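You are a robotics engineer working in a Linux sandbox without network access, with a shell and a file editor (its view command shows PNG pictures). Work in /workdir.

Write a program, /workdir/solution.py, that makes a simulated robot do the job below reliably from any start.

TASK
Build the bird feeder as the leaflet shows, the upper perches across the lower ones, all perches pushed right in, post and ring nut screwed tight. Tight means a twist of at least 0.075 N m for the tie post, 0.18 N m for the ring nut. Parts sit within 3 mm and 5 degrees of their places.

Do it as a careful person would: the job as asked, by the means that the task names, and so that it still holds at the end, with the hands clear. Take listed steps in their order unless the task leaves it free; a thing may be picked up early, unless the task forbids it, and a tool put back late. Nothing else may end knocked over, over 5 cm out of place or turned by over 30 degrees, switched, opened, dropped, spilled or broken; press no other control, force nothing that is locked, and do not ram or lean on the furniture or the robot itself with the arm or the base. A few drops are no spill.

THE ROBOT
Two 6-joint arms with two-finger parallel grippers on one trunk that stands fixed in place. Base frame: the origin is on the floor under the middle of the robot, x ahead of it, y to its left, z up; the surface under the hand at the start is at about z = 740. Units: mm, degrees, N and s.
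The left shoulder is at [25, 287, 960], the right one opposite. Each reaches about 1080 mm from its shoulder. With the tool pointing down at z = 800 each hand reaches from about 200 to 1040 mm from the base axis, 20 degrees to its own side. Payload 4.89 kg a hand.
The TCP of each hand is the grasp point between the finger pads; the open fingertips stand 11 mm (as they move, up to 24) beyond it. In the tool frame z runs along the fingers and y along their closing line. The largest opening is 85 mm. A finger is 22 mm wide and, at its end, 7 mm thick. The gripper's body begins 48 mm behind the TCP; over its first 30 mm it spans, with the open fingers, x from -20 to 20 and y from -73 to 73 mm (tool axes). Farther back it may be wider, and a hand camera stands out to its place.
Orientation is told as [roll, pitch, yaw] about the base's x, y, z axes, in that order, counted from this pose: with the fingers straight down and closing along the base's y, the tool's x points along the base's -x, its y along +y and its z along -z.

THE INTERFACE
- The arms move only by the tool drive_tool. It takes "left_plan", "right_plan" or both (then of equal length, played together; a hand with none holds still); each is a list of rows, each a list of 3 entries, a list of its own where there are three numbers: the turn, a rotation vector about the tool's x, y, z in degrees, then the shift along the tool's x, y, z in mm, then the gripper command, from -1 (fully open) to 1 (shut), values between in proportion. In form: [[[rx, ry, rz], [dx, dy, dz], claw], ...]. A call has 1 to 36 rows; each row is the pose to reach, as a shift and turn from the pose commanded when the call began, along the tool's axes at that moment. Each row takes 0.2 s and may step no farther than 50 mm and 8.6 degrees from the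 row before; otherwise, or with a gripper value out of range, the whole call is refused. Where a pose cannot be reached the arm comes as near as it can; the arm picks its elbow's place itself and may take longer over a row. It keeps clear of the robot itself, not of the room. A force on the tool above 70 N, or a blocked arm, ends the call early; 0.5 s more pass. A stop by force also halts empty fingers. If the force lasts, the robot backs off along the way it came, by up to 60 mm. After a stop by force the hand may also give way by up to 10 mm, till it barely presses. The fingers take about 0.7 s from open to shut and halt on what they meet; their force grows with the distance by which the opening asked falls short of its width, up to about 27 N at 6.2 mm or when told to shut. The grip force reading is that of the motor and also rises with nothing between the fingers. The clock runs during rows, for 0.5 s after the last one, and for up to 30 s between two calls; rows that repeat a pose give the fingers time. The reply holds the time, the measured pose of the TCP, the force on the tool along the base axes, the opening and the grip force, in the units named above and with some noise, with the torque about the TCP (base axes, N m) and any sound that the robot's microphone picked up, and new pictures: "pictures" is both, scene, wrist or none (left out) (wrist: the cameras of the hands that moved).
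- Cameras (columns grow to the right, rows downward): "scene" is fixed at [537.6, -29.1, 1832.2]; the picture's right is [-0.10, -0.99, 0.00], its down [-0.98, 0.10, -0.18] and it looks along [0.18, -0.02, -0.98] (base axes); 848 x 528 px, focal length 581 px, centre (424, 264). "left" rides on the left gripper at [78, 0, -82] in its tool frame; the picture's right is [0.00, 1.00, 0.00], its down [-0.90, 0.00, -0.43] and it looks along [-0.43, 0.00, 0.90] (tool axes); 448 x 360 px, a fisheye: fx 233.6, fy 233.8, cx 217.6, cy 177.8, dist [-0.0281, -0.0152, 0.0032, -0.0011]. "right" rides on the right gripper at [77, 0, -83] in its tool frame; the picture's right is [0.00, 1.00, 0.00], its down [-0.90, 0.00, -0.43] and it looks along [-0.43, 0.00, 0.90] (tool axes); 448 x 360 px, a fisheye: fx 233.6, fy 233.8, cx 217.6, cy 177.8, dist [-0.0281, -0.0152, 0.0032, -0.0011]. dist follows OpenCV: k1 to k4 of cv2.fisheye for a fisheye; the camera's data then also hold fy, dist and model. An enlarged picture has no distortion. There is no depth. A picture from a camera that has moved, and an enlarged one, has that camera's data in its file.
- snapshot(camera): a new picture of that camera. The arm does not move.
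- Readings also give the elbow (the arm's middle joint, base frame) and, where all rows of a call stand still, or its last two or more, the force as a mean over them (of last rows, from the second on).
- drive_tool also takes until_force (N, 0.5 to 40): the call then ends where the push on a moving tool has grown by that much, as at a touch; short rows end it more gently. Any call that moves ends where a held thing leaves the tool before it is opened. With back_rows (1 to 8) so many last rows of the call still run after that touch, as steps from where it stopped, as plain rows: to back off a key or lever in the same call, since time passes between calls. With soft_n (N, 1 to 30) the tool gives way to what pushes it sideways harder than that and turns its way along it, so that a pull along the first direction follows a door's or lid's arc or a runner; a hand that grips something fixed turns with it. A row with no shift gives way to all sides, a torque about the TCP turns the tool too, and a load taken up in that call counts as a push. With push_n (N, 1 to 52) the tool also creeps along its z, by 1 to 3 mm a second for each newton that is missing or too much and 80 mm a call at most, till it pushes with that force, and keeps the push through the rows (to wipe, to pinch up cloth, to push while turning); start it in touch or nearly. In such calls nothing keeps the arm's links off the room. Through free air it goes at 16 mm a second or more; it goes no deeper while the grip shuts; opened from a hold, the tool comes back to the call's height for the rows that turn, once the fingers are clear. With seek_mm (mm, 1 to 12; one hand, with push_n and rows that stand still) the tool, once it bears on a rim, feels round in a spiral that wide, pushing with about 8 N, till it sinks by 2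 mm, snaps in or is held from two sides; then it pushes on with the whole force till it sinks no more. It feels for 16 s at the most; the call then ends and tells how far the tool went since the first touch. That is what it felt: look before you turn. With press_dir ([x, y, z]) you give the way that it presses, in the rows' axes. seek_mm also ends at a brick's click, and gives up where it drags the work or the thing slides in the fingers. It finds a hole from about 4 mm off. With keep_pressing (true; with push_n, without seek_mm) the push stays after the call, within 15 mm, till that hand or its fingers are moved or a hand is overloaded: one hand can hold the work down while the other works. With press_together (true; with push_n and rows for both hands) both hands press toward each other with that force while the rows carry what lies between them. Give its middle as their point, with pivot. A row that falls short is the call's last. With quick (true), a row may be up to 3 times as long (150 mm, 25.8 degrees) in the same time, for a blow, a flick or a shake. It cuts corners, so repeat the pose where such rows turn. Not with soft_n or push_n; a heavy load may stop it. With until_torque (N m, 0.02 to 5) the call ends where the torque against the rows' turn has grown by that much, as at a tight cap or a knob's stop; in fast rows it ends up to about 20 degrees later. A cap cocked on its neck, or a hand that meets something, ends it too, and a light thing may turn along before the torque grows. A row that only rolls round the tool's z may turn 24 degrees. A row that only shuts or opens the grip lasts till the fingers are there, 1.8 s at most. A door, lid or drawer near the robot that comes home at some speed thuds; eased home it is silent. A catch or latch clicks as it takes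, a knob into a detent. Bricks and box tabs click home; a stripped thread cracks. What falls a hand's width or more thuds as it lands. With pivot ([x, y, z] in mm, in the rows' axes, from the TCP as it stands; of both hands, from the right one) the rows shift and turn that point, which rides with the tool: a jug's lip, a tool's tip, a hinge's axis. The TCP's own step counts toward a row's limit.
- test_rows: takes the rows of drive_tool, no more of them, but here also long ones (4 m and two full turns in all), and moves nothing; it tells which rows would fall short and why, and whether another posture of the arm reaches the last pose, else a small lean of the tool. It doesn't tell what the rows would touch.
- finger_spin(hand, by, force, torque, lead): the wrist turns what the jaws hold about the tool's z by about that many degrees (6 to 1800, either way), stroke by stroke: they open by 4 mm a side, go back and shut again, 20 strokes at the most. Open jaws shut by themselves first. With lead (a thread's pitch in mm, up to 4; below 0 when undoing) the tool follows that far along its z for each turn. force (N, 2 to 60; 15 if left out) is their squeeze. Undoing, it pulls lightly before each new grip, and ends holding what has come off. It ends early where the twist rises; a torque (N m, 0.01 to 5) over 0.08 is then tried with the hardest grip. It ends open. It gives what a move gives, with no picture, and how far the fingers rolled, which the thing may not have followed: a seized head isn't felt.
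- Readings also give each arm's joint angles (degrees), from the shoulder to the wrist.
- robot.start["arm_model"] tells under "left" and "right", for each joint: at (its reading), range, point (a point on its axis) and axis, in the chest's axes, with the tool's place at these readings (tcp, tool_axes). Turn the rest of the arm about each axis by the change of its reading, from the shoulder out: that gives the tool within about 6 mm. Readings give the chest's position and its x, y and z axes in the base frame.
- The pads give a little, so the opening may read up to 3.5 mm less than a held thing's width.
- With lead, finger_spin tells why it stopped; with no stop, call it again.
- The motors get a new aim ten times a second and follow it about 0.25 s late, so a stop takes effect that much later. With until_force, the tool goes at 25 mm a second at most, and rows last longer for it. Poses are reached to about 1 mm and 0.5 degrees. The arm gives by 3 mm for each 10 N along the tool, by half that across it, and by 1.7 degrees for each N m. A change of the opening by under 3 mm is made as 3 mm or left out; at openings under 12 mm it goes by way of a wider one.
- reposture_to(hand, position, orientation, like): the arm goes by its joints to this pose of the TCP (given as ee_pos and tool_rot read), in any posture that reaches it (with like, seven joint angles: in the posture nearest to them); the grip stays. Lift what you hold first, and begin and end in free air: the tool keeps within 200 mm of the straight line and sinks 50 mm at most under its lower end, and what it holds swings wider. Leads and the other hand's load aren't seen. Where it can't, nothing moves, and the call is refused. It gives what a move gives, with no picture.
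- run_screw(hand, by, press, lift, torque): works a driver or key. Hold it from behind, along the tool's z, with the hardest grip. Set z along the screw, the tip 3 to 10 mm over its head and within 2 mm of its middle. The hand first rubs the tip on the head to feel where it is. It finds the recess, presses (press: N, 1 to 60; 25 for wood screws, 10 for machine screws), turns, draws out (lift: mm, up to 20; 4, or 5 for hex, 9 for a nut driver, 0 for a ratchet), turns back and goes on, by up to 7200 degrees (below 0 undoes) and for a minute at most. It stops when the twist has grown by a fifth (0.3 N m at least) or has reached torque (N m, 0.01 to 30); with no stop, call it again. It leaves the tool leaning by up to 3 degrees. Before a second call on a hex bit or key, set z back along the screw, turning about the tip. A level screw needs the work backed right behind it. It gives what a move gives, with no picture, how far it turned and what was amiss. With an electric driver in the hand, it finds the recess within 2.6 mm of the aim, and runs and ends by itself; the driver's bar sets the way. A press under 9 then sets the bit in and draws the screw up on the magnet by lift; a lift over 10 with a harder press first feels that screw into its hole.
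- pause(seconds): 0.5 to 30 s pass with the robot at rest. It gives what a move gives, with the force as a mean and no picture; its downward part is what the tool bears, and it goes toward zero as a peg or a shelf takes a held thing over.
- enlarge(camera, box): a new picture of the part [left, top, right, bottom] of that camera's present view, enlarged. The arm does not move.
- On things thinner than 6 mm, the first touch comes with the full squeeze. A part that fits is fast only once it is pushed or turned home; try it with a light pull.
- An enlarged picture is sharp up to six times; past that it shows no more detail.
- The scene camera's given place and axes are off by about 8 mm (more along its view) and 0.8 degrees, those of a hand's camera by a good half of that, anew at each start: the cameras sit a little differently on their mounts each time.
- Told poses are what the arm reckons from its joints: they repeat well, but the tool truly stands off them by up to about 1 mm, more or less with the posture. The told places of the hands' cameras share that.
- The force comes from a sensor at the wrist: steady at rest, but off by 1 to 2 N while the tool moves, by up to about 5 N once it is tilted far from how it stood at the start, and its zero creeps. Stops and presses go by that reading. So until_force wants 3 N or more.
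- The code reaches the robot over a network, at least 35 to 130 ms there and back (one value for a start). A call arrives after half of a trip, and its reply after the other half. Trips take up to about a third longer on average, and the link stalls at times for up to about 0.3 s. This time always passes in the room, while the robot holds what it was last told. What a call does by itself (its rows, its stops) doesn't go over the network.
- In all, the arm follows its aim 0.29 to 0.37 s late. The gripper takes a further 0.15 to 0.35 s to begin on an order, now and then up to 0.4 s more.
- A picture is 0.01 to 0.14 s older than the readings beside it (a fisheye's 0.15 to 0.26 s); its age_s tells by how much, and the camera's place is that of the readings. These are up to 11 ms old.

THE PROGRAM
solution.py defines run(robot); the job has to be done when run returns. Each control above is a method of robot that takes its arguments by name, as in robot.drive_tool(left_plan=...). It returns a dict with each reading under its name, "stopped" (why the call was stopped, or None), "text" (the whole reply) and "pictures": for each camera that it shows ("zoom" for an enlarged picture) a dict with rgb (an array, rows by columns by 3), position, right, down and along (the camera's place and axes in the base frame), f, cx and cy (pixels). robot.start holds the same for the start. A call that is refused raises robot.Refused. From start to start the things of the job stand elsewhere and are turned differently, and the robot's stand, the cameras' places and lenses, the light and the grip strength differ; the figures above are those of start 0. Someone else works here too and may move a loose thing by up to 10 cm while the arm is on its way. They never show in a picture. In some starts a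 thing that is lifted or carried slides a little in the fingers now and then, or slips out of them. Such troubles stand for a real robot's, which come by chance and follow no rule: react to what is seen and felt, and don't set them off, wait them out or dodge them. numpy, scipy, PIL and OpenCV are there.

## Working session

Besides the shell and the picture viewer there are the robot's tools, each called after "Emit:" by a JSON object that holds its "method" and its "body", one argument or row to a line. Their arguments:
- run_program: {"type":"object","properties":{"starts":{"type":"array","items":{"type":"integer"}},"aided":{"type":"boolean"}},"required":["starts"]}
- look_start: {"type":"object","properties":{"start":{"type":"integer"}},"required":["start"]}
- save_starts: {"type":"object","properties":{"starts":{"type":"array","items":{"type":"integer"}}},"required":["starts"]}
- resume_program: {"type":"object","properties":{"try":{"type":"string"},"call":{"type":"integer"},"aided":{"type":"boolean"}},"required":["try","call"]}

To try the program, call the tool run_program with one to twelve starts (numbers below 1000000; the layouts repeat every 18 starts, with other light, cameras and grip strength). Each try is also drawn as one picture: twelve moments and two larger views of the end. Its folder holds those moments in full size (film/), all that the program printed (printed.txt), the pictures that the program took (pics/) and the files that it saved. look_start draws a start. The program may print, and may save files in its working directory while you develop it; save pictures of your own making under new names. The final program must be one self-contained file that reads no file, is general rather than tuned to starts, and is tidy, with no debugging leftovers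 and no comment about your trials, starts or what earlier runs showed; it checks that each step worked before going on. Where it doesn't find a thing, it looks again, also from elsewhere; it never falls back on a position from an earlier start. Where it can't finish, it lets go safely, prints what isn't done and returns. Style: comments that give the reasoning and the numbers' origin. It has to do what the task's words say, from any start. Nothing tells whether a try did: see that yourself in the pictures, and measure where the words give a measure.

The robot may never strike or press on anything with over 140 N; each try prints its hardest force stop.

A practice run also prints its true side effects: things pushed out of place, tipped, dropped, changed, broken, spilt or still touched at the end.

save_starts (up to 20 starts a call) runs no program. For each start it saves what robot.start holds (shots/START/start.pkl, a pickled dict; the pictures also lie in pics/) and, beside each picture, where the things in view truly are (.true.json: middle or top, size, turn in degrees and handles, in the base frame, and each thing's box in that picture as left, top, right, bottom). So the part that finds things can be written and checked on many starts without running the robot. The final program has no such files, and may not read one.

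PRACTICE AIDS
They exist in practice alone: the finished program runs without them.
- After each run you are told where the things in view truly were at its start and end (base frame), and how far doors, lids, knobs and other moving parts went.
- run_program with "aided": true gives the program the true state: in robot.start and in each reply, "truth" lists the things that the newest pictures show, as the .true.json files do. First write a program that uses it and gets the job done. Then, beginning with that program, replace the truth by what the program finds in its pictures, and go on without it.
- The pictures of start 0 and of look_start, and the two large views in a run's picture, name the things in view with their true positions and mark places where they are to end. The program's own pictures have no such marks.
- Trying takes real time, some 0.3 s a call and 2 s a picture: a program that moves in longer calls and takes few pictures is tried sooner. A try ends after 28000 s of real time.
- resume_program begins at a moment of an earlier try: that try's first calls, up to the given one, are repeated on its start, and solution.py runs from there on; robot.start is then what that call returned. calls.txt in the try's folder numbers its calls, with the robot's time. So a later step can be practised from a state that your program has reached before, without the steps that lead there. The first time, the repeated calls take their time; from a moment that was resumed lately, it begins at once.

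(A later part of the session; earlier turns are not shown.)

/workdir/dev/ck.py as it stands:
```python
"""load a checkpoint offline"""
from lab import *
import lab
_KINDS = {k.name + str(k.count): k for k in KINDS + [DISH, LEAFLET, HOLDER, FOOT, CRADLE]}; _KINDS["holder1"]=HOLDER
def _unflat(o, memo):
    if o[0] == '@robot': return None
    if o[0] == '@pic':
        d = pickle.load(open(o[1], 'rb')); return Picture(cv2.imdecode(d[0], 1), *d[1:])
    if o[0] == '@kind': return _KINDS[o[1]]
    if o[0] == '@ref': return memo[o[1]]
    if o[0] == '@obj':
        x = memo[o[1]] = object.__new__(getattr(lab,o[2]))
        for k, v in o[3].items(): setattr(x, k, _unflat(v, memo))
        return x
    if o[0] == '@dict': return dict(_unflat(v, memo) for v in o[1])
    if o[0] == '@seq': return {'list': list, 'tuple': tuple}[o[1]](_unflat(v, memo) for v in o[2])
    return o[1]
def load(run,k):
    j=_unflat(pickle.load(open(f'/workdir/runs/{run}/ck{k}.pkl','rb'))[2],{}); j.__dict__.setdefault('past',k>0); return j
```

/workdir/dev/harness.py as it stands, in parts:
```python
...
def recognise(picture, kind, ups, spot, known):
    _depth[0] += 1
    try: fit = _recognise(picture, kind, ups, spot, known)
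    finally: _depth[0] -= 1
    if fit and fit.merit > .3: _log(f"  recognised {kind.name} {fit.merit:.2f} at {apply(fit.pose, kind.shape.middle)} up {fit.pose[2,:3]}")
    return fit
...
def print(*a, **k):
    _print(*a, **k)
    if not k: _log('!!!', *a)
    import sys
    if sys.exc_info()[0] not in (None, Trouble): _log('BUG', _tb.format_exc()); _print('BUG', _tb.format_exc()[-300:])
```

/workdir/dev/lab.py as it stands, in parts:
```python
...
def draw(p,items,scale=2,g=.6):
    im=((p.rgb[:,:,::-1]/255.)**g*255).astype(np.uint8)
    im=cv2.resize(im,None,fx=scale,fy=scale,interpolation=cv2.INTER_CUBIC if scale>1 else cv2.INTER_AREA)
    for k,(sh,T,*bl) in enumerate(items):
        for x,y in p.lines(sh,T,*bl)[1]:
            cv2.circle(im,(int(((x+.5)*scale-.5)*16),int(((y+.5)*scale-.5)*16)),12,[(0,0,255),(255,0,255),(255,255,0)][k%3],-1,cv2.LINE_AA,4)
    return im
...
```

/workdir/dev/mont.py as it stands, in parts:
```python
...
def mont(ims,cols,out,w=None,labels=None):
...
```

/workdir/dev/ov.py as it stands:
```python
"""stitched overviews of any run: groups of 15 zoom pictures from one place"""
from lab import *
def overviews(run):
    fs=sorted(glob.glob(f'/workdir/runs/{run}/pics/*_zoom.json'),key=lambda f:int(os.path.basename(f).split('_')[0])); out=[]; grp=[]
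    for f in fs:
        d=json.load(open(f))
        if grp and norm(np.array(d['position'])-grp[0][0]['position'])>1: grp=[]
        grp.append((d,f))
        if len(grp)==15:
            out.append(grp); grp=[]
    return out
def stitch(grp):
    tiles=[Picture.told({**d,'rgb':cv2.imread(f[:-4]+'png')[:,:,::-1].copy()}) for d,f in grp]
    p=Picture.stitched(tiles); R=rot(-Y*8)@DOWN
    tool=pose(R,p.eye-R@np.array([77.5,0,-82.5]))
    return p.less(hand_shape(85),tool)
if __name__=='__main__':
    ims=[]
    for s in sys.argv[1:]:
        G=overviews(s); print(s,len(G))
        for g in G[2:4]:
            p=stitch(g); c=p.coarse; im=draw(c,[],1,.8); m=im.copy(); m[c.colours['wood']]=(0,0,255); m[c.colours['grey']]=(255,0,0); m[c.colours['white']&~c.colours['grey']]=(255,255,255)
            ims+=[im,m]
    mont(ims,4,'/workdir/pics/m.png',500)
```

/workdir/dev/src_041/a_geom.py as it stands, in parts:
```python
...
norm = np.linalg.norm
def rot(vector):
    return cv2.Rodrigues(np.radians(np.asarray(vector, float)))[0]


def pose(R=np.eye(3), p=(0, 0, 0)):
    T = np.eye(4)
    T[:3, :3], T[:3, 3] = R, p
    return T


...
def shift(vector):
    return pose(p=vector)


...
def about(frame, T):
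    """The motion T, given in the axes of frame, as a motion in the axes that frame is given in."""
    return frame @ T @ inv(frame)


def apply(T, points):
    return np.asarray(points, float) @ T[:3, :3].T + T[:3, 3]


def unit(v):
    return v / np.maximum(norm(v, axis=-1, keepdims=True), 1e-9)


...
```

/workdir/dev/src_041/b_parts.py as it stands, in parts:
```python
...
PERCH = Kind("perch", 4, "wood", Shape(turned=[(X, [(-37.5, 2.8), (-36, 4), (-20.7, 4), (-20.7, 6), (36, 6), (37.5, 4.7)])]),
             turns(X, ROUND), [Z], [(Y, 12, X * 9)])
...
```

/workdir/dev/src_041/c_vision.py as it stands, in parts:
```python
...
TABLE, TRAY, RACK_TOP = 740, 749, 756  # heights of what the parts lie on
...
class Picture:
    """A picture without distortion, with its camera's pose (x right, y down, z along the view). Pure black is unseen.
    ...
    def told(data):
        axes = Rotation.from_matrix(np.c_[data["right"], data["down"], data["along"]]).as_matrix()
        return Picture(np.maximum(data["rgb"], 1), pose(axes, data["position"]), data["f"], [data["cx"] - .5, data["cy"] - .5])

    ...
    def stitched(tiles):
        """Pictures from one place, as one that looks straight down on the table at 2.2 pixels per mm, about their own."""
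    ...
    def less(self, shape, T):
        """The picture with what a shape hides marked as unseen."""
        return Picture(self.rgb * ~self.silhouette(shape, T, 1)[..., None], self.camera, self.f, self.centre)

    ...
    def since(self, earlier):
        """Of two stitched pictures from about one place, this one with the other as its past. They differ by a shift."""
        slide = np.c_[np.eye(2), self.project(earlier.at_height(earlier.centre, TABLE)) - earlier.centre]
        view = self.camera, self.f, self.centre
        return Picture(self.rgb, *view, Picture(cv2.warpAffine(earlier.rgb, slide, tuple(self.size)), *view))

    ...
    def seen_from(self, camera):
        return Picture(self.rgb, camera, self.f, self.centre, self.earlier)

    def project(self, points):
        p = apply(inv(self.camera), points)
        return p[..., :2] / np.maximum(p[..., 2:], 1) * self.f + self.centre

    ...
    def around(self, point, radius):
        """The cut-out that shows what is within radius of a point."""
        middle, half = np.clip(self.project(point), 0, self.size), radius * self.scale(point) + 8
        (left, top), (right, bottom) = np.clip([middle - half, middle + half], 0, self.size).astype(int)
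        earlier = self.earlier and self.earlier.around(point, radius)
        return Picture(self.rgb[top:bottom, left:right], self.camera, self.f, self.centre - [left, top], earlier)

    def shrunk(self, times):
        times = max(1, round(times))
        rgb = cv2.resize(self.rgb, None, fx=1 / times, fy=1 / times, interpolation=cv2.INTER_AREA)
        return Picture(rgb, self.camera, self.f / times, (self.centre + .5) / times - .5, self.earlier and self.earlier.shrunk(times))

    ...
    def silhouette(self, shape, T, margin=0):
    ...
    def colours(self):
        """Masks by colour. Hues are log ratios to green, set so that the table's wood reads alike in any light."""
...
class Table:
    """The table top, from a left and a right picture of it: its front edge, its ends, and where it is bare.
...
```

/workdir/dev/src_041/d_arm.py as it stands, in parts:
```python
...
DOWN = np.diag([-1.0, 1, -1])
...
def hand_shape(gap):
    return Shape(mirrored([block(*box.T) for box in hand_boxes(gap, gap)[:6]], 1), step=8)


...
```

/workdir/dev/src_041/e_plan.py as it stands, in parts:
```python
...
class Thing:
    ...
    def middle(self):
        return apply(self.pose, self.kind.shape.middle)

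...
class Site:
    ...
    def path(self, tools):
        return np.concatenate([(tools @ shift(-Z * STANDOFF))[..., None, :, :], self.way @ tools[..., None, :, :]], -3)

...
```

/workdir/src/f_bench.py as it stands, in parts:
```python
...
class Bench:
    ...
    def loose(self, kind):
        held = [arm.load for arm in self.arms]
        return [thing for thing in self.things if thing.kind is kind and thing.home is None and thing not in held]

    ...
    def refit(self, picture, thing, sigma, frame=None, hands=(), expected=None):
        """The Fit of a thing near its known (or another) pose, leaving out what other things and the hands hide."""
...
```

```bash
cd /workdir/dev; ls ../runs/041_start174/pics | head -5; ls ../runs/041_start174/pics | wc -l; cat > /tmp/v1.py <<'E'
import sys; sys.path.insert(0,'/workdir/dev')
from ov import *
G=overviews('041_start174'); print(len(G))
ims=[]
for g in G[2:]:
    p=stitch(g); print(p.eye, os.path.basename(g[0][1]))
    if p.eye[1]<0:
        c=p.around(np.array([740,-20,746.]),110); ims.append(draw(c,[],1,.8))
mont(ims[:8],4,'/workdir/pics/m.png',480)
E
python3 /tmp/v1.py
```

```text
000_left.json
000_left.png
000_right.json
000_right.png
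000_scene.json
1216
30
[ 621.2  239.6 1219.7] 066_zoom.json
[ 621.8 -240.2 1220.7] 085_zoom.json
[ 621.9  240.7 1220. ] 286_zoom.json
[ 619.7 -238.2 1220.5] 305_zoom.json
[ 621.2  241.5 1220.5] 518_zoom.json
[ 620.9 -239.5 1220.1] 537_zoom.json
[ 620.4  239.2 1220.2] 607_zoom.json
[ 621.2 -239.9 1220.6] 626_zoom.json
[ 704.7  149.2 1220.6] 658_zoom.json
[ 704.8 -149.5 1221.8] 677_zoom.json
[ 619.9  239.5 1220.4] 748_zoom.json
[ 621.4 -240.5 1221.5] 766_zoom.json
[ 706.6  150.  1220.2] 797_zoom.json
[ 707.1 -150.5 1220. ] 814_zoom.json
[ 620.9  240.8 1219.8] 846_zoom.json
[ 622.  -238.6 1219.3] 864_zoom.json
[ 706.6  238.7 1220.5] 907_zoom.json
[ 706.6 -240.  1220.1] 924_zoom.json
[ 620.1  240.  1220.1] 959_zoom.json
[ 621.3 -239.5 1220.3] 977_zoom.json
[ 635.8  149.6 1219.2] 1009_zoom.json
[ 638.3 -152.  1220.7] 1028_zoom.json
[ 620.4  239.7 1220.6] 1077_zoom.json
[ 621.8 -241.3 1220.4] 1095_zoom.json
[ 704.9  149.6 1220.1] 1141_zoom.json
[ 706.2 -149.  1219.8] 1158_zoom.json
[ 621.4  239.2 1220.5] 1196_zoom.json
[ 620.7 -239.5 1220.4] 1213_zoom.json
```

View /workdir/pics/m.png

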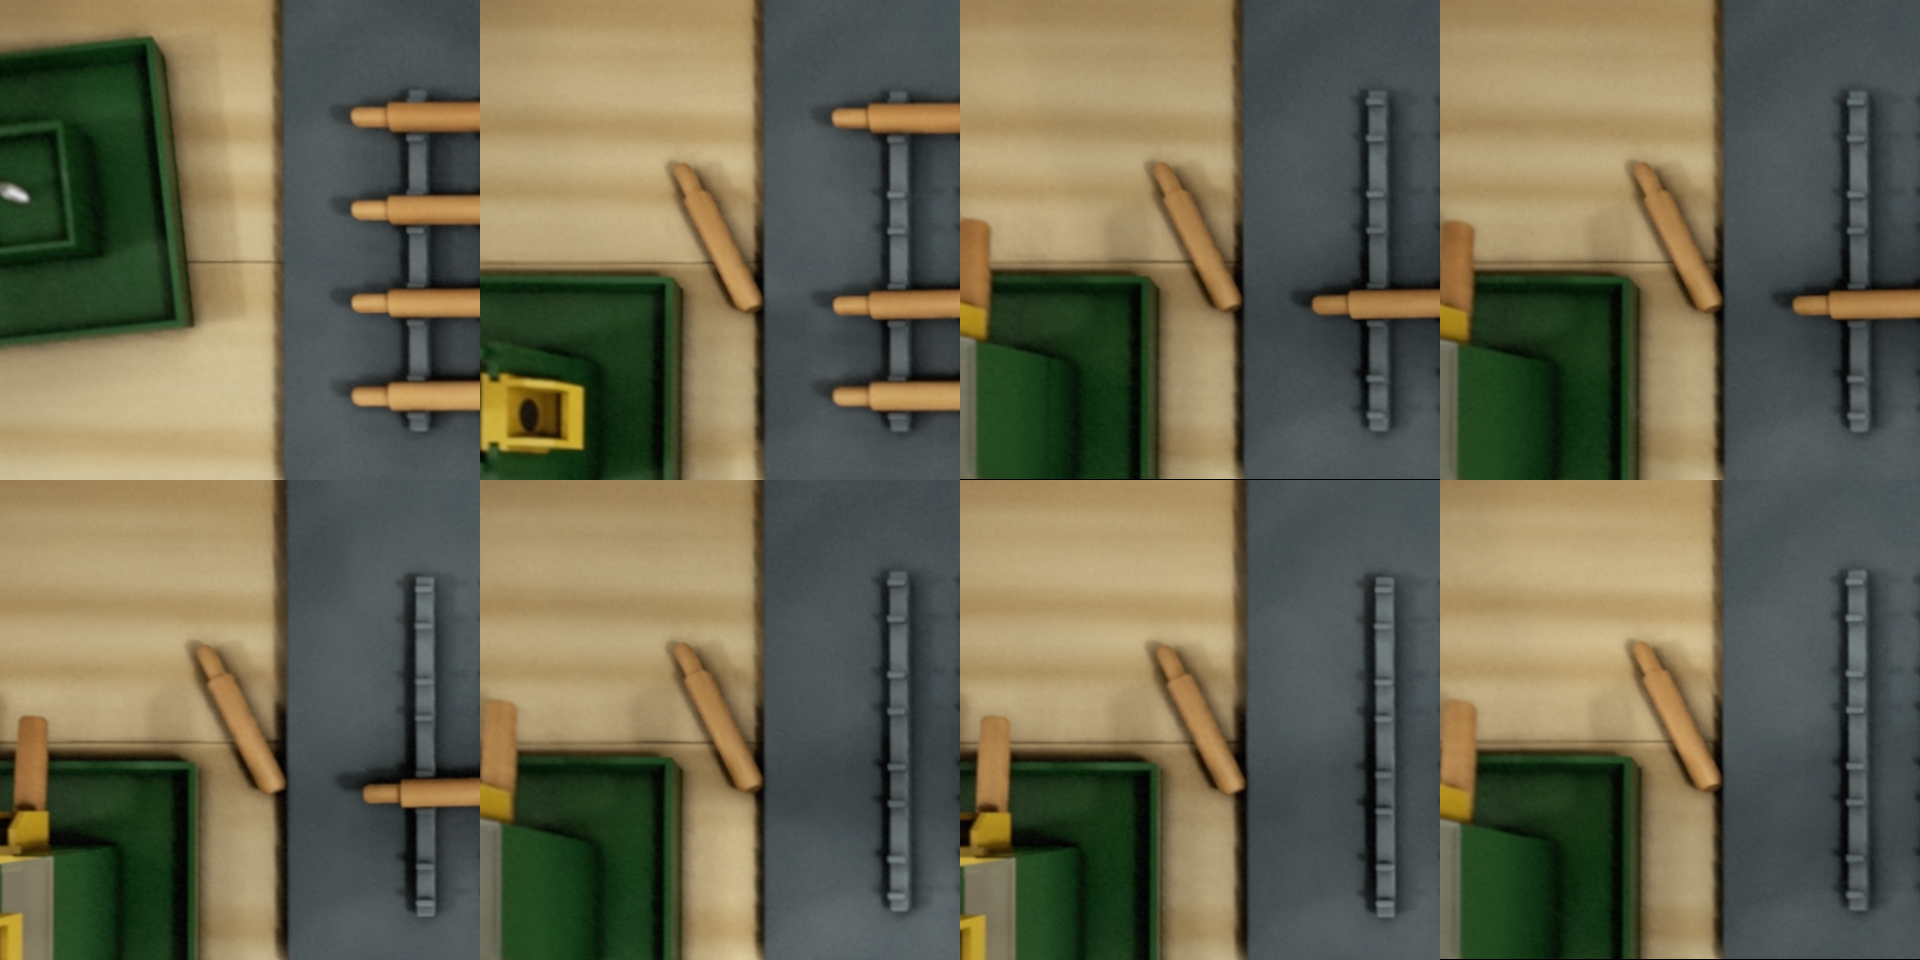

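```bash
cd /workdir/dev; cat fl.py | head -40; ls ../data/ov | head -40; cat cache_ov.py
```

```text
"""fl.py PART NPARTS: offline first look on the cached overviews"""
from ck import *
import lab
NM={'seed dish':'dish','port collar':'collar','feeding port':'port','perch':'perch','seed tube':'tube','feeder roof':'roof','rain washer':'washer','tie post':'post'}
_r=lab.recognise; seen={}
def recognise(picture,kind,ups,spot,known):
    f=_r(picture,kind,ups,spot,known)
    if f: seen[f.pose.tobytes()]=(f.merit,picture.coarse.coloured(kind,f.pose,known)[0])
    return f
lab.recognise=recognise
for f in sorted(glob.glob('/workdir/data/ov/*.pkl'))[int(sys.argv[1])::int(sys.argv[2])]:
    n=int(os.path.basename(f)[:-4]); out,dish=pickle.load(open(f,'rb')); ps=[Picture(cv2.imdecode(d[0],1),*d[1:]) for d in out]
    j=object.__new__(Job); j.arms=(); j.dish=Thing(DISH,dish); j.dish.home=np.eye(4); j.lost={}; j.mistaken=[]; t0=time.time()
    j.take_stock(ps,KINDS); T=json.load(open(f'/workdir/shots/{n%18}/pics/000_scene.true.json'))['things']; out=[]
    for t in T:
        e=min([norm((x.middle-t['centre'])[:2]) for x in j.things if x.kind.name==NM[t['name']]],default=999)
        if e>4: out.append(f"{NM[t['name']]}@{t['centre'][:2]} off {e:.0f}")
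    info=lambda k:[np.round(seen[t.pose.tobytes()],2).tolist() for t in j.loose(k)]
    print(n,n%18,'washer',info(WASHER),'tube',[a for a,b in info(TUBE)],'perch',[b for a,b in info(PERCH)],out,[k.name for k in KINDS if len(j.loose(k))<k.count],f'{time.time()-t0:.0f}s',flush=True)
110.pkl
111.pkl
113.pkl
114.pkl
115.pkl
116.pkl
118.pkl
119.pkl
120.pkl
121.pkl
122.pkl
123.pkl
124.pkl
140.pkl
150.pkl
160.pkl
161.pkl
163.pkl
164.pkl
165.pkl
166.pkl
167.pkl
168.pkl
169.pkl
170.pkl
"""caches the second pair of overviews of runs, for offline first-look tests"""
from ck import *
from ov import overviews,stitch
os.makedirs('/workdir/data/ov',exist_ok=True)
for d in sorted(glob.glob('/workdir/runs/0[3-9]*')):
    r=os.path.basename(d); f=f'/workdir/data/ov/{r.split("start")[1]}.pkl'
    if os.path.exists(f) or not os.path.exists(d+'/ck0.pkl') or not os.path.exists(d+'/ck1.pkl'): continue
    G=overviews(r)
    if len(G)<4: continue
    try: j=load(r,1)
    except Exception as e: print(r,e); continue
    out=[]
    for g,a in zip(G[2:4],j.arms):
        R=rot(-Y*8)@DOWN; tool=pose(R,np.array(g[0][0]['position'])-R@a.camera[:3,3])
        tiles=[Picture.told({**d,'rgb':cv2.imread(f[:-4]+'png')[:,:,::-1].copy()}) for d,f in g]
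        p=Picture.stitched([t.seen_from(about(tool,a.mount)@t.camera) for t in tiles]).less(hand_shape(85),tool)
        out.append((cv2.imencode('.png',p.rgb)[1],p.camera,p.f,p.centre))
    pickle.dump((out,j.dish.pose),open(f,'wb')); print(r,end=' ',flush=True)
```

```bash
cd /workdir/dev; python3 cache_ov.py; cat > /tmp/hue.py <<'E'
import sys; sys.path.insert(0,'/workdir/dev')
from ck import *
ims=[]
for f in sorted(glob.glob('/workdir/data/ov/*.pkl')):
    n=int(os.path.basename(f)[:-4]); out,dish=pickle.load(open(f,'rb')); ps=[Picture(cv2.imdecode(d[0],1),*d[1:]) for d in out]
    T=json.load(open(f'/workdir/shots/{n%18}/pics/000_scene.true.json'))['things']
    P=[np.array(t['centre'],float) for t in T if t['name']=='perch']
    p=ps[0 if P[0][1]>0 else 1].coarse
    tone=np.log(cv2.blur(p.rgb,(3,3)).astype(np.float32)+4); red=tone[...,0]-tone[...,1]; blue=tone[...,2]-tone[...,1]
    xy=p.project(np.array(P)).round().astype(int); xy=xy[(xy<p.size).all(1)&(xy>0).all(1)]
    pr,pb=red[xy[:,1],xy[:,0]],blue[xy[:,1],xy[:,0]]
    # table wood: region near dish
    tb=Table(ps); g=tb.grid[tb.bare&(tb.grid[...,0]>tb.front+10)&(tb.grid[...,0]<tb.front+400)&(np.abs(tb.grid[...,1])<400)]+Z*TABLE
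    q=p.project(g).round().astype(int); q=q[(q<p.size).all(1)&(q>0).all(1)]; q=q[p.colours['wood'][q[:,1],q[:,0]]]
    wr,wb=red[q[:,1],q[:,0]],blue[q[:,1],q[:,0]]; k=np.polyfit(wb,wr,1)
    s=lambda r,b:(r-np.median(wr))+.45*(b-np.median(wb))
    print(n,'wood',np.round([np.median(wr),np.median(wb)],2),'slope',k[0].round(2),'s pct',np.percentile(s(wr,wb),[1,50,95,99]).round(3),'perch d',np.round([np.median(pr)-np.median(wr),np.median(pb)-np.median(wb)],2),'s',s(pr,pb).round(2))
E
python3 /tmp/hue.py
```

```text
041_start171 041_start172 041_start173 041_start174 110 wood [ 0.25 -0.45] slope -0.62 s pct [-0.04 -0.    0.04  0.09] perch d [ 0.15 -0.18] s [0.02 0.06 0.08 0.09]
111 wood [ 0.17 -0.39] slope -0.59 s pct [-0.05 -0.    0.03  0.1 ] perch d [ 0.16 -0.2 ] s [0.04 0.06 0.08 0.1 ]
113 wood [ 0.15 -0.3 ] slope -0.59 s pct [-0.04 -0.    0.03  0.09] perch d [ 0.15 -0.19] s [0.03 0.05 0.07 0.07]
114 wood [ 0.19 -0.37] slope -0.62 s pct [-0.04 -0.    0.04  0.08] perch d [ 0.1  -0.13] s [0.02 0.05 0.05 0.06]
115 wood [ 0.15 -0.35] slope -0.57 s pct [-0.04 -0.    0.03  0.1 ] perch d [ 0.14 -0.16] s [0.04 0.08 0.06 0.1 ]
116 wood [ 0.1  -0.34] slope -0.58 s pct [-0.02  0.    0.03  0.08] perch d [ 0.12 -0.17] s [0.02 0.04 0.05 0.06]
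118 wood [ 0.17 -0.39] slope -0.54 s pct [-0.06  0.    0.04  0.06] perch d [ 0.07 -0.13] s [-0.01  0.01  0.03  0.04]
119 wood [ 0.06 -0.25] slope -0.43 s pct [-0.03  0.    0.02  0.04] perch d [ 0.09 -0.18] s [0.   0.01 0.01 0.03]
120 wood [ 0.11 -0.32] slope -0.61 s pct [-0.02  0.    0.05  0.07] perch d [ 0.1  -0.21] s [-0.01  0.    0.01  0.04]
121 wood [ 0.23 -0.44] slope -0.63 s pct [-0.09 -0.    0.04  0.1 ] perch d [ 0.15 -0.21] s [0.02 0.05 0.06 0.1 ]
122 wood [ 0.09 -0.26] slope -0.46 s pct [-0.02  0.    0.02  0.05] perch d [ 0.12 -0.23] s [-0.01  0.02  0.02  0.04]
123 wood [ 0.18 -0.34] slope -0.63 s pct [-0.03 -0.    0.04  0.07] perch d [ 0.15 -0.2 ] s [0.03 0.05 0.06 0.08]
124 wood [ 0.11 -0.32] slope -0.62 s pct [-0.04 -0.    0.03  0.06] perch d [ 0.17 -0.21] s [0.03 0.06 0.09 0.1 ]
140 wood [ 0.17 -0.33] slope -0.61 s pct [-0.02 -0.    0.04  0.07] perch d [ 0.15 -0.23] s [0.02 0.04 0.05 0.08]
150 wood [ 0.18 -0.37] slope -0.55 s pct [-0.03  0.    0.05  0.08] perch d [ 0.07 -0.12] s [0.   0.02 0.02 0.04]
160 wood [ 0.21 -0.41] slope -0.66 s pct [-0.04 -0.    0.04  0.09] perch d [ 0.18 -0.25] s [0.03 0.06 0.08 0.1 ]
161 wood [ 0.24 -0.35] slope -0.66 s pct [-0.05  0.    0.04  0.1 ] perch d [ 0.15 -0.2 ] s [0.05 0.07 0.05 0.08]
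163 wood [ 0.15 -0.34] slope -0.66 s pct [-0.03  0.    0.05  0.08] perch d [ 0.14 -0.21] s [0.01 0.03 0.04 0.08]
164 wood [ 0.17 -0.4 ] slope -0.57 s pct [-0.03 -0.    0.03  0.08] perch d [ 0.13 -0.19] s [0.01 0.04 0.05 0.08]
165 wood [ 0.15 -0.33] slope -0.56 s pct [-0.04  0.    0.04  0.07] perch d [ 0.12 -0.19] s [0.01 0.04 0.04 0.06]
166 wood [ 0.21 -0.43] slope -0.61 s pct [-0.04 -0.    0.04  0.1 ] perch d [ 0.16 -0.21] s [0.02 0.06 0.08 0.1 ]
167 wood [ 0.21 -0.43] slope -0.63 s pct [-0.06  0.    0.06  0.11] perch d [ 0.13 -0.21] s [0.   0.03 0.04 0.06]
168 wood [ 0.26 -0.44] slope -0.62 s pct [-0.04 -0.    0.04  0.08] perch d [ 0.15 -0.2 ] s [0.03 0.08 0.06 0.08]
169 wood [ 0.17 -0.37] slope -0.6 s pct [-0.03 -0.    0.03  0.08] perch d [ 0.14 -0.2 ] s [0.02 0.04 0.07 0.08]
170 wood [ 0.13 -0.36] slope -0.54 s pct [-0.02  0.    0.04  0.08] perch d [ 0.11 -0.17] s [-0.01  0.02  0.05  0.05]
171 wood [ 0.17 -0.36] slope -0.54 s pct [-0.05  0.    0.03  0.07] perch d [ 0.14 -0.21] s [0.02 0.05 0.05 0.07]
172 wood [ 0.14 -0.34] slope -0.63 s pct [-0.04  0.    0.03  0.08] perch d [ 0.12 -0.14] s [0.03 0.06 0.06 0.08]
173 wood [ 0.19 -0.34] slope -0.58 s pct [-0.04 -0.    0.02  0.09] perch d [ 0.16 -0.2 ] s [0.06 0.07 0.07 0.09]
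174 wood [ 0.16 -0.39] slope -0.61 s pct [-0.03 -0.    0.03  0.09] perch d [ 0.17 -0.23] s [0.03 0.08 0.06 0.1 ]
```

```bash
cd /workdir/dev; head -c 600 ../runs/041_start174/pics/600_zoom.json; echo; grep -n -E "^ *(549|550|551|552|600|601|945) " ../runs/041_start174/calls.txt | cut -c1-200; W=200 ./../lg 041_start174 12 12 | grep -E "^ #(54[89]|55[01]|599|600|601) "; ls ../runs/041_start174/pics | grep zoom.png | sed -n '285,300p' | tr '\n' ' '
```

```text
549:549 1199.6 s drive_tool
550:550 1201.3 s drive_tool
551:551 1201.4 s enlarge
552:552 1202.6 s pause
600:600 1265.7 s drive_tool
601:601 1265.8 s enlarge
945:945 1842.4 s enlarge
 #548 1194s l 1 p[657.9 70.4 886.5] r[-0. -45. -90.] F[1.6 1.3 2.9] g56.0
 #549 1200s r 22 p[715.5 -40.1 839.6] r[0. -13. 27.] F[1.7 -0.4 1.7] g84.8
 #550 1201s r 1 p[715.5 -40.4 839.8] r[0. -13. 27.] F[1.7 -0.2 1.8] g23.2
 #551 fit perch 0.18 n157 at [738.1 -24.6 754.2] moved [-3.6 1.1 -2.9 0.4 -0.7 -0.6] vs truth [-7.9 -3.6 8.2]
 #599 1264s r 22 p[715.3 -40.6 839.6] r[0. -13. 27.] F[1.1 0.3 2.1] g85.2
 #600 1266s r 1 p[715.2 -40.8 838.6] r[0. -13. 27.] F[1.1 0.5 1.8] g23.2
 #601 fit perch 0.23 n157 at [737.3 -24.9 754.9] moved [-4.2 1.5 -2.8 0.1 -0.2 -0.5] vs truth [-8.7 -3.9 8.9]
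347_zoom.png 351_zoom.png 362_zoom.png 365_zoom.png 371_zoom.png 372_zoom.png 378_zoom.png 379_zoom.png 387_zoom.png 388_zoom.png 392_zoom.png 393_zoom.png 399_zoom.png 400_zoom.png 402_zoom.png 405_zoom.png head: cannot open '../runs/041_start174/pics/600_zoom.json' for reading: No such file or directory
```

```bash
cd /workdir/dev; cat >> ck.py <<'E'
def callpic(run,call):
    """the zoom picture of a call number, with the told camera"""
    calls=[l.split() for l in open(f'/workdir/runs/{run}/calls.txt')]; k=[int(c[0]) for c in calls if c[-1]=='enlarge'].index(call)
    fs=sorted(glob.glob(f'/workdir/runs/{run}/pics/*_zoom.json'),key=lambda f:int(os.path.basename(f).split('_')[0])); f=fs[k]
    return Picture.told({**json.load(open(f)),'rgb':cv2.imread(f[:-4]+'png')[:,:,::-1].copy()})
def toolpose(p,r): return pose(Rotation.from_euler('xyz',r,degrees=True).as_matrix()@DOWN,p)
E
cat > /tmp/p1.py <<'E'
import sys; sys.path.insert(0,'/workdir/dev')
from ck import *
run='041_start174'; j=load(run,12); a=j.right
a.tool=toolpose([715.5,-40.4,839.8],[0,-13,27]); a.gap=23.2
p=callpic(run,551); p=p.seen_from(about(a.tool,a.mount)@p.camera)
th=[t for t in j.loose(PERCH) if abs(t.middle[1]+25)<10][0]; print(th.middle,th.pose[:3,0])
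ims=[]
for z in (757,755,752,749,746):
    T=shift(np.array([746,-21,746])+(z-746)*unit(p.eye-[746,-21,746])/unit(p.eye-[746,-21,746])[2]-th.middle)@th.pose
    f=j.refit(p,th,[2,2,.3,.3,.3,2],None,[a],T); print(z,f.score,apply(f.pose,PERCH.shape.middle)); ims.append(draw(p,[(PERCH.shape,f.pose)],1.5))
for s in ([4,4,4,4,4,4],[4,4,7,2,2,4],[6,6,7,2,2,4]):
    f=j.refit(p,th,s,None,[a]); print(s,f.score,apply(f.pose,PERCH.shape.middle))
f=recognise(p,PERCH,[Z],th.middle,[a.hand]); print(f.score,f.merit,apply(f.pose,PERCH.shape.middle)); ims.append(draw(p,[(PERCH.shape,f.pose)],1.5))
mont(ims,3,'/workdir/pics/m.png',600)
E
python3 /tmp/p1.py
```

```text
[741.63 -25.73 757.05] [-0.89 -0.46  0.04]
757 0.16988480793330482 [736.22 -25.45 756.96]
755 0.16409984259795474 [737.4  -24.92 754.99]
752 0.20076554936258448 [740.91 -23.21 751.95]
749 0.24458394027002495 [743.29 -22.12 748.97]
746 0.294989462537007 [746.02 -20.7  746.01]
[4, 4, 4, 4, 4, 4] 0.17768151261052767 [738.1  -24.68 754.21]
[4, 4, 7, 2, 2, 4] 0.24540354838646183 [741.93 -22.82 750.42]
[6, 6, 7, 2, 2, 4] 0.27018977644331105 [742.74 -22.41 749.3 ]
0.18061434509277094 0.18061434509277094 [736.73 -25.19 759.82]
```

View /workdir/pics/m.png

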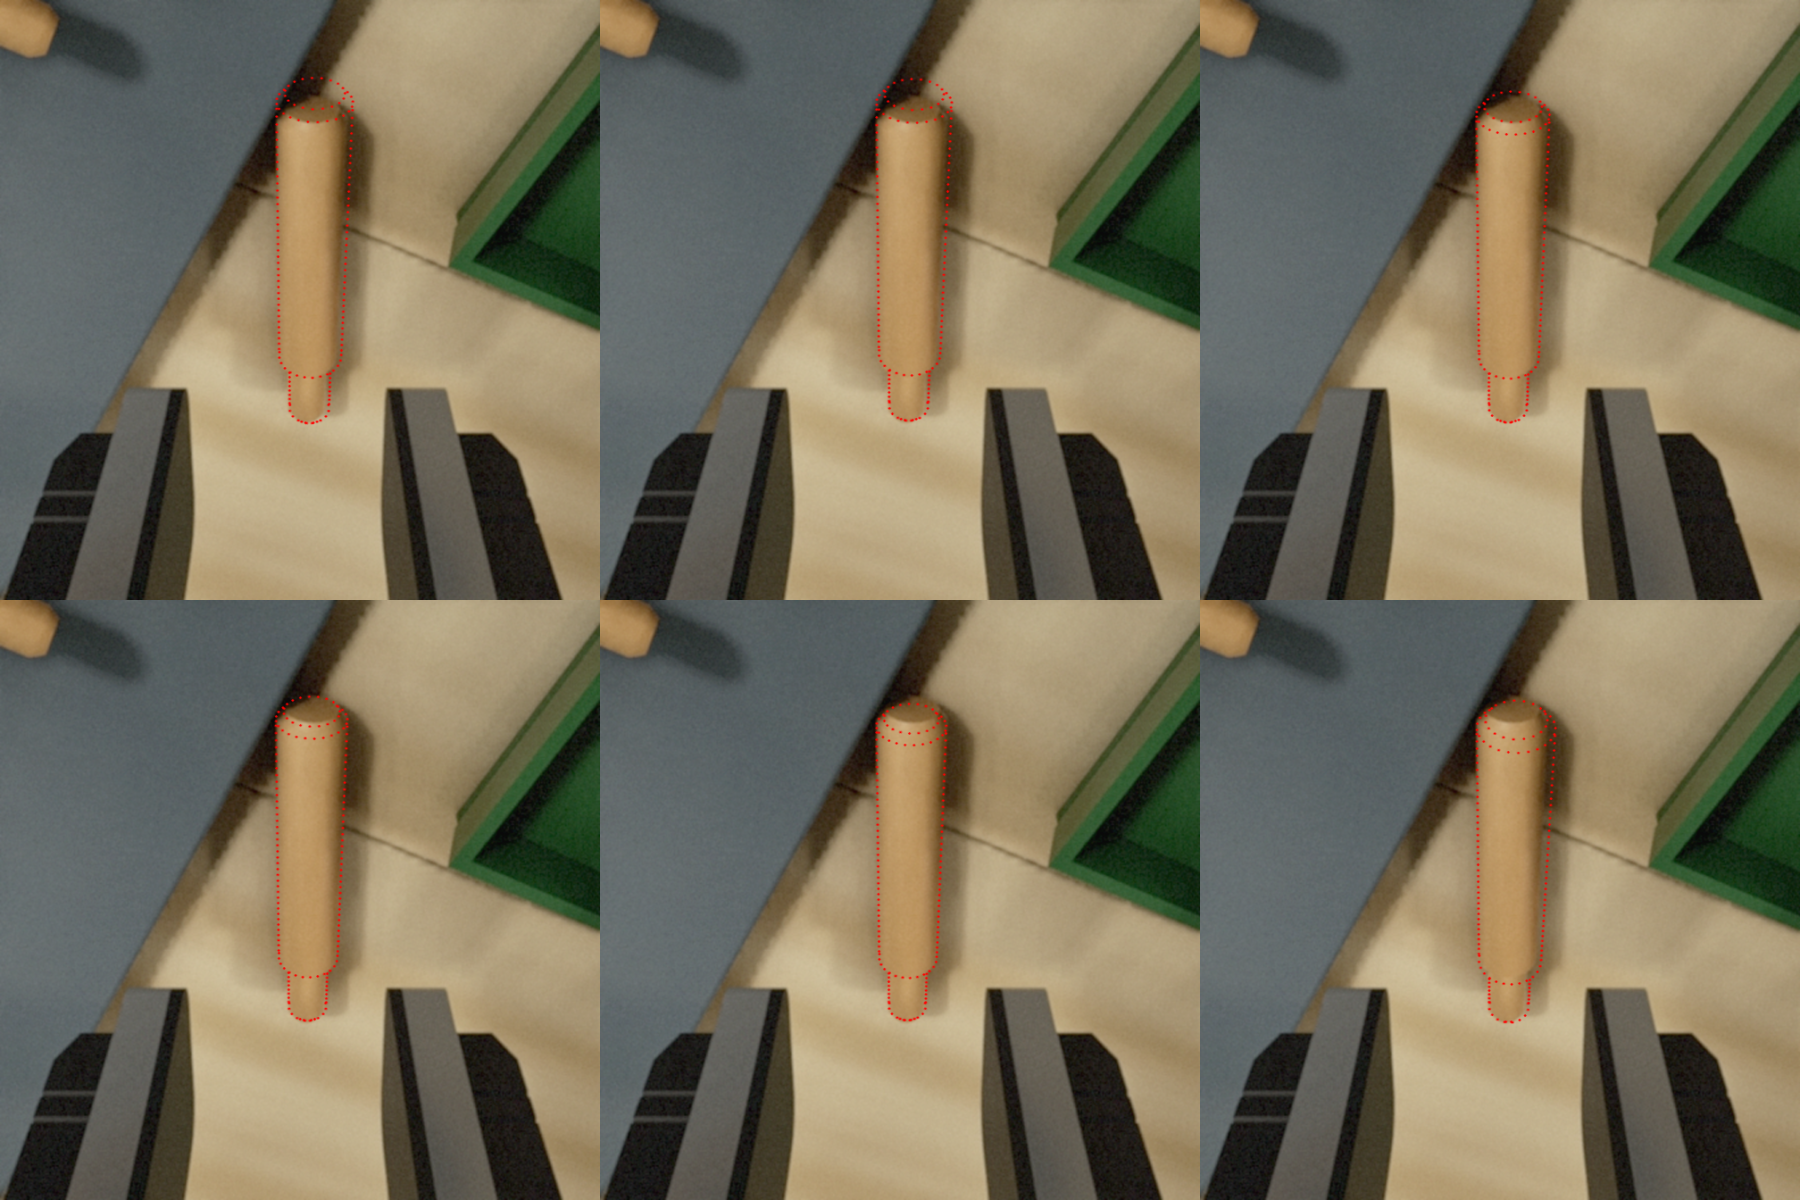

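```bash
cd /workdir/dev; cat > /tmp/hue2.py <<'E'
import sys; sys.path.insert(0,'/workdir/dev')
from ck import *
from ov import overviews,stitch
def hues(p):
    tone = np.log(cv2.blur(p.rgb, (3, 3)).astype(np.float32) + 4)
    light = tone[..., 1]
    red, blue = tone[..., 0] - light, tone[..., 2] - light
    wood = (red > 0) & (blue > -.75) & (blue < -.12)
    if wood.mean() > .1:
        wood &= blue < blue[wood].mean()
        red, blue = red - np.median(red[wood]) + .17, blue - np.median(blue[wood]) - .37
    return red,blue,light-np.median(light[wood])
for d in sorted(glob.glob('/workdir/runs/0[3-9]*/ck1.pkl')):
    r=d.split('/')[-2]; f=f'/workdir/data/ov/{r.split("start")[1]}.pkl'
    if not os.path.exists(f) or not os.path.exists(d[:-5]+'0.pkl'): continue
    try: j=load(r,1)
    except Exception: continue
    out,dish=pickle.load(open(f,'rb')); ps=[Picture(cv2.imdecode(d[0],1),*d[1:]) for d in out]
    P=[t for t in j.things if t.kind is PERCH]
    if not P: continue
    p=ps[0 if P[0].middle[1]>0 else 1].coarse; red,blue,light=hues(p); w=p.colours['wood']
    S=[p.silhouette(PERCH.shape,t.pose) for t in P]
    print(r,[(th,round(min((w&(red>th))[s].mean() for s in S),2),round((red>th)[w].mean(),2)) for th in (0,.17,.2,.22)],np.round([np.median(light[s]) for s in S],1))
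E
python3 /tmp/hue2.py | sed 's/np.float64//g'
cat >> /tmp/p1.py <<'E'
for k in (1,2,3):
    q=p.shrunk(k); o=[]
    for z in (762,755,746):
        T=shift(np.array([746,-21,746])+(z-746)*unit(p.eye-[746,-21,746])/unit(p.eye-[746,-21,746])[2]-th.middle)@th.pose
        o.append(round(j.refit(q,th,[2,2,.3,.3,.3,2],None,[a],T).score,2))
    f=j.refit(q,th,[4]*6,None,[a]); print(k,o,f.score,apply(f.pose,PERCH.shape.middle))
E
python3 /tmp/p1.py | tail -3
```

```text
030_start113 [(0, (1.0), (1.0)), (0.17, (0.99), (0.29)), (0.2, (0.98), (0.11)), (0.22, (0.93), (0.06))] [-0.  -0.2 -0.2 -0.3]
030_start115 [(0, (0.99), (1.0)), (0.17, (0.99), (0.29)), (0.2, (0.99), (0.11)), (0.22, (0.93), (0.06))] [ 0.1 -0.  -0.2 -0.1]
030_start116 [(0, (0.99), (1.0)), (0.17, (0.98), (0.28)), (0.2, (0.92), (0.13)), (0.22, (0.81), (0.07))] [ 0.  -0.1 -0.1 -0.1]
030_start119 [(0, (1.0), (1.0)), (0.17, (0.97), (0.24)), (0.2, (0.9), (0.11)), (0.22, (0.72), (0.07))] [-0.1 -0.1 -0.  -0.1]
030_start120 [(0, (1.0), (1.0)), (0.17, (0.98), (0.3)), (0.2, (0.79), (0.15)), (0.22, (0.56), (0.09))] [-0.  -0.1 -0.   0.1]
030_start121 [(0, (1.0), (1.0)), (0.17, (1.0), (0.41)), (0.2, (0.99), (0.23)), (0.22, (0.96), (0.13))] [-0.1 -0.2 -0.2 -0.3]
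037_start110 [(0, (1.0), (1.0)), (0.17, (1.0), (0.41)), (0.2, (0.99), (0.23)), (0.22, (0.95), (0.14))] [-0.1 -0.3 -0.2 -0.2]
037_start111 [(0, (0.99), (1.0)), (0.17, (0.99), (0.37)), (0.2, (0.99), (0.16)), (0.22, (0.97), (0.08))] [-0.2 -0.1 -0.1 -0.2]
037_start114 [(0, (1.0), (1.0)), (0.17, (0.97), (0.29)), (0.2, (0.86), (0.17)), (0.22, (0.69), (0.1))] [-0.  -0.1  0.1 -0. ]
037_start118 [(0, (1.0), (1.0)), (0.17, (0.88), (0.34)), (0.2, (0.71), (0.2)), (0.22, (0.62), (0.14))] [-0.1 -0.1  0.1 -0.1]
037_start122 [(0, (1.0), (1.0)), (0.17, (0.99), (0.25)), (0.2, (0.96), (0.1)), (0.22, (0.85), (0.06))] [-0.1 -0.1 -0.1  0. ]
037_start123 [(0, (0.99), (1.0)), (0.17, (0.99), (0.3)), (0.2, (0.98), (0.13)), (0.22, (0.93), (0.08))] [-0.3 -0.  -0.2 -0.2]
037_start124 [(0, (0.99), (1.0)), (0.17, (0.99), (0.29)), (0.2, (0.99), (0.13)), (0.22, (0.96), (0.08))] [-0.  -0.1 -0.1 -0.2]
037_start150 [(0, (1.0), (1.0)), (0.17, (0.86), (0.32)), (0.2, (0.67), (0.21)), (0.22, (0.56), (0.16))] [ 0.1 -0.1  0.   0. ]
038_start122 [(0, (0.99), (1.0)), (0.17, (0.99), (0.25)), (0.2, (0.96), (0.1)), (0.22, (0.85), (0.06))] [-0.2 -0.1  0.  -0.1]
038_start140 [(0, (1.0), (1.0)), (0.17, (1.0), (0.3)), (0.2, (0.99), (0.12)), (0.22, (0.95), (0.06))] [-0.  -0.2 -0.  -0.1]
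038_start160 [(0, (1.0), (1.0)), (0.17, (1.0), (0.4)), (0.2, (0.99), (0.21)), (0.22, (0.99), (0.14))] [-0.2 -0.1 -0.1 -0.2]
038_start161 [(0, (1.0), (1.0)), (0.17, (1.0), (0.26)), (0.2, (0.92), (0.13)), (0.22, (0.72), (0.08))] [-0.   0.1  0.1  0.1]
038_start163 [(0, (0.99), (1.0)), (0.17, (0.99), (0.31)), (0.2, (0.96), (0.17)), (0.22, (0.88), (0.12))] [-0.  -0.2 -0.2 -0.2]
038_start164 [(0, (1.0), (1.0)), (0.17, (0.99), (0.34)), (0.2, (0.97), (0.16)), (0.22, (0.92), (0.1))] [-0.1 -0.2 -0.2 -0.2]
039_start165 [(0, (1.0), (1.0)), (0.17, (0.99), (0.3)), (0.2, (0.93), (0.14)), (0.22, (0.85), (0.09))] [-0.1 -0.  -0.1 -0.1]
039_start166 [(0, (1.0), (1.0)), (0.17, (1.0), (0.41)), (0.2, (1.0), (0.21)), (0.22, (0.99), (0.12))] [-0.1 -0.3 -0.2 -0.2]
039_start167 [(0, (1.0), (1.0)), (0.17, (0.99), (0.38)), (0.2, (0.93), (0.22)), (0.22, (0.86), (0.15))] [-0.1 -0.3 -0.3 -0.2]
039_start168 [(0, (1.0), (1.0)), (0.17, (0.99), (0.37)), (0.2, (0.89), (0.22)), (0.22, (0.76), (0.15))] [ 0.  -0.1 -0.1 -0.2]
040_start165 [(0, (0.99), (1.0)), (0.17, (0.99), (0.3)), (0.2, (0.93), (0.14)), (0.22, (0.85), (0.09))] [-0.1 -0.  -0.1 -0.2]
040_start166 [(0, (1.0), (1.0)), (0.17, (1.0), (0.41)), (0.2, (1.0), (0.21)), (0.22, (0.99), (0.12))] [-0.1 -0.2 -0.3 -0.2]
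040_start169 [(0, (0.99), (1.0)), (0.17, (0.97), (0.31)), (0.2, (0.88), (0.15)), (0.22, (0.77), (0.09))] [ 0.1 -0.2 -0.1 -0. ]
040_start170 [(0, (1.0), (1.0)), (0.17, (0.97), (0.31)), (0.2, (0.84), (0.15)), (0.22, (0.71), (0.1))] [-0.1 -0.  -0.  -0. ]
041_start171 [(0, (0.99), (1.0)), (0.17, (0.99), (0.33)), (0.2, (0.95), (0.16)), (0.22, (0.88), (0.1))] [ 0.1 -0.2 -0.2 -0.3]
041_start172 [(0, (0.99), (1.0)), (0.17, (0.98), (0.27)), (0.2, (0.87), (0.12)), (0.22, (0.71), (0.06))] [ 0.2 -0.2 -0.1 -0.1]
041_start173 [(0, (0.99), (1.0)), (0.17, (0.99), (0.26)), (0.2, (0.98), (0.08)), (0.22, (0.97), (0.04))] [-0.1 -0.1 -0.  -0.1]
041_start174 [(0, (1.0), (1.0)), (0.17, (1.0), (0.35)), (0.2, (0.99), (0.17)), (0.22, (0.98), (0.07))] [-0.2 -0.1 -0.1  0.1]
1 [0.14, 0.16, 0.29] 0.17768151261052767 [738.1  -24.68 754.21]
2 [0.16, 0.2, 0.24] 0.2170107192914025 [740.06 -23.42 754.76]
3 [0.19, 0.22, 0.2] 0.21133209059262256 [740.65 -25.85 755.86]
```

```bash
cd /workdir/dev; cat > /tmp/c1.py <<'E'
import sys; sys.path.insert(0,'/workdir/dev')
from ck import *
from ov import overviews
def stitch(g,a):
    R=rot(-Y*8)@DOWN; tool=pose(R,np.array(g[0][0]['position'])-R@a.camera[:3,3])
    tiles=[Picture.told({**d,'rgb':cv2.imread(f[:-4]+'png')[:,:,::-1].copy()}) for d,f in g]
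    return Picture.stitched([t.seen_from(about(tool,a.mount)@t.camera) for t in tiles]).less(hand_shape(85),tool)
out={}
for run,k in (('041_start173',2),('041_start174',7),('041_start172',2)):
    j=load(run,k); G=overviews(run); L=[]
    for gl,gr in zip(G[4::2],G[5::2]):
        ps=[stitch(gl,j.left),stitch(gr,j.right)]
        if norm(ps[0].eye-j.past[0].eye)<8 and len(L)<4: L.append([(cv2.imencode('.png',p.rgb)[1],p.camera,p.f,p.centre) for p in ps]); print(run,os.path.basename(gl[0][1]))
    out[run]=L
pickle.dump(out,open('/workdir/data/since.pkl','wb'))
E
python3 /tmp/c1.py
cat > /tmp/c2.py <<'E'
import sys; sys.path.insert(0,'/workdir/dev')
from ck import *
D=pickle.load(open('/workdir/data/since.pkl','rb')); ims=[]
def changed(p):
    now,then=(np.log(cv2.blur(q.rgb,(3,3)).astype(np.float32)+12) for q in (p,p.earlier))
    both=p.seen&p.earlier.seen
    now-=np.median((now-then)[both],axis=0)
    k=np.ones((3,3)); d=np.maximum(now-cv2.dilate(then,k),cv2.erode(then,k)-now).max(2)
    return d*both
for run,k,i in (('041_start173',2,0),('041_start174',7,0),('041_start172',2,0)):
    j=load(run,k); ps=[Picture(cv2.imdecode(d[0],1),*d[1:]) for d in D[run][i]]
    p=ps[1].since(j.past[1]).coarse; d=changed(p)
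    ims+=[draw(p,[],1,.8),cv2.applyColorMap((np.clip(d/.3,0,1)*255).astype(np.uint8),cv2.COLORMAP_JET)]
mont(ims,2,'/workdir/pics/m.png',900)
E
python3 /tmp/c2.py
```

```text
041_start173 148_zoom.json
041_start173 269_zoom.json
041_start173 398_zoom.json
041_start173 533_zoom.json
041_start174 286_zoom.json
041_start174 518_zoom.json
041_start174 607_zoom.json
041_start174 748_zoom.json
041_start172 146_zoom.json
041_start172 314_zoom.json
041_start172 556_zoom.json
041_start172 668_zoom.json
```

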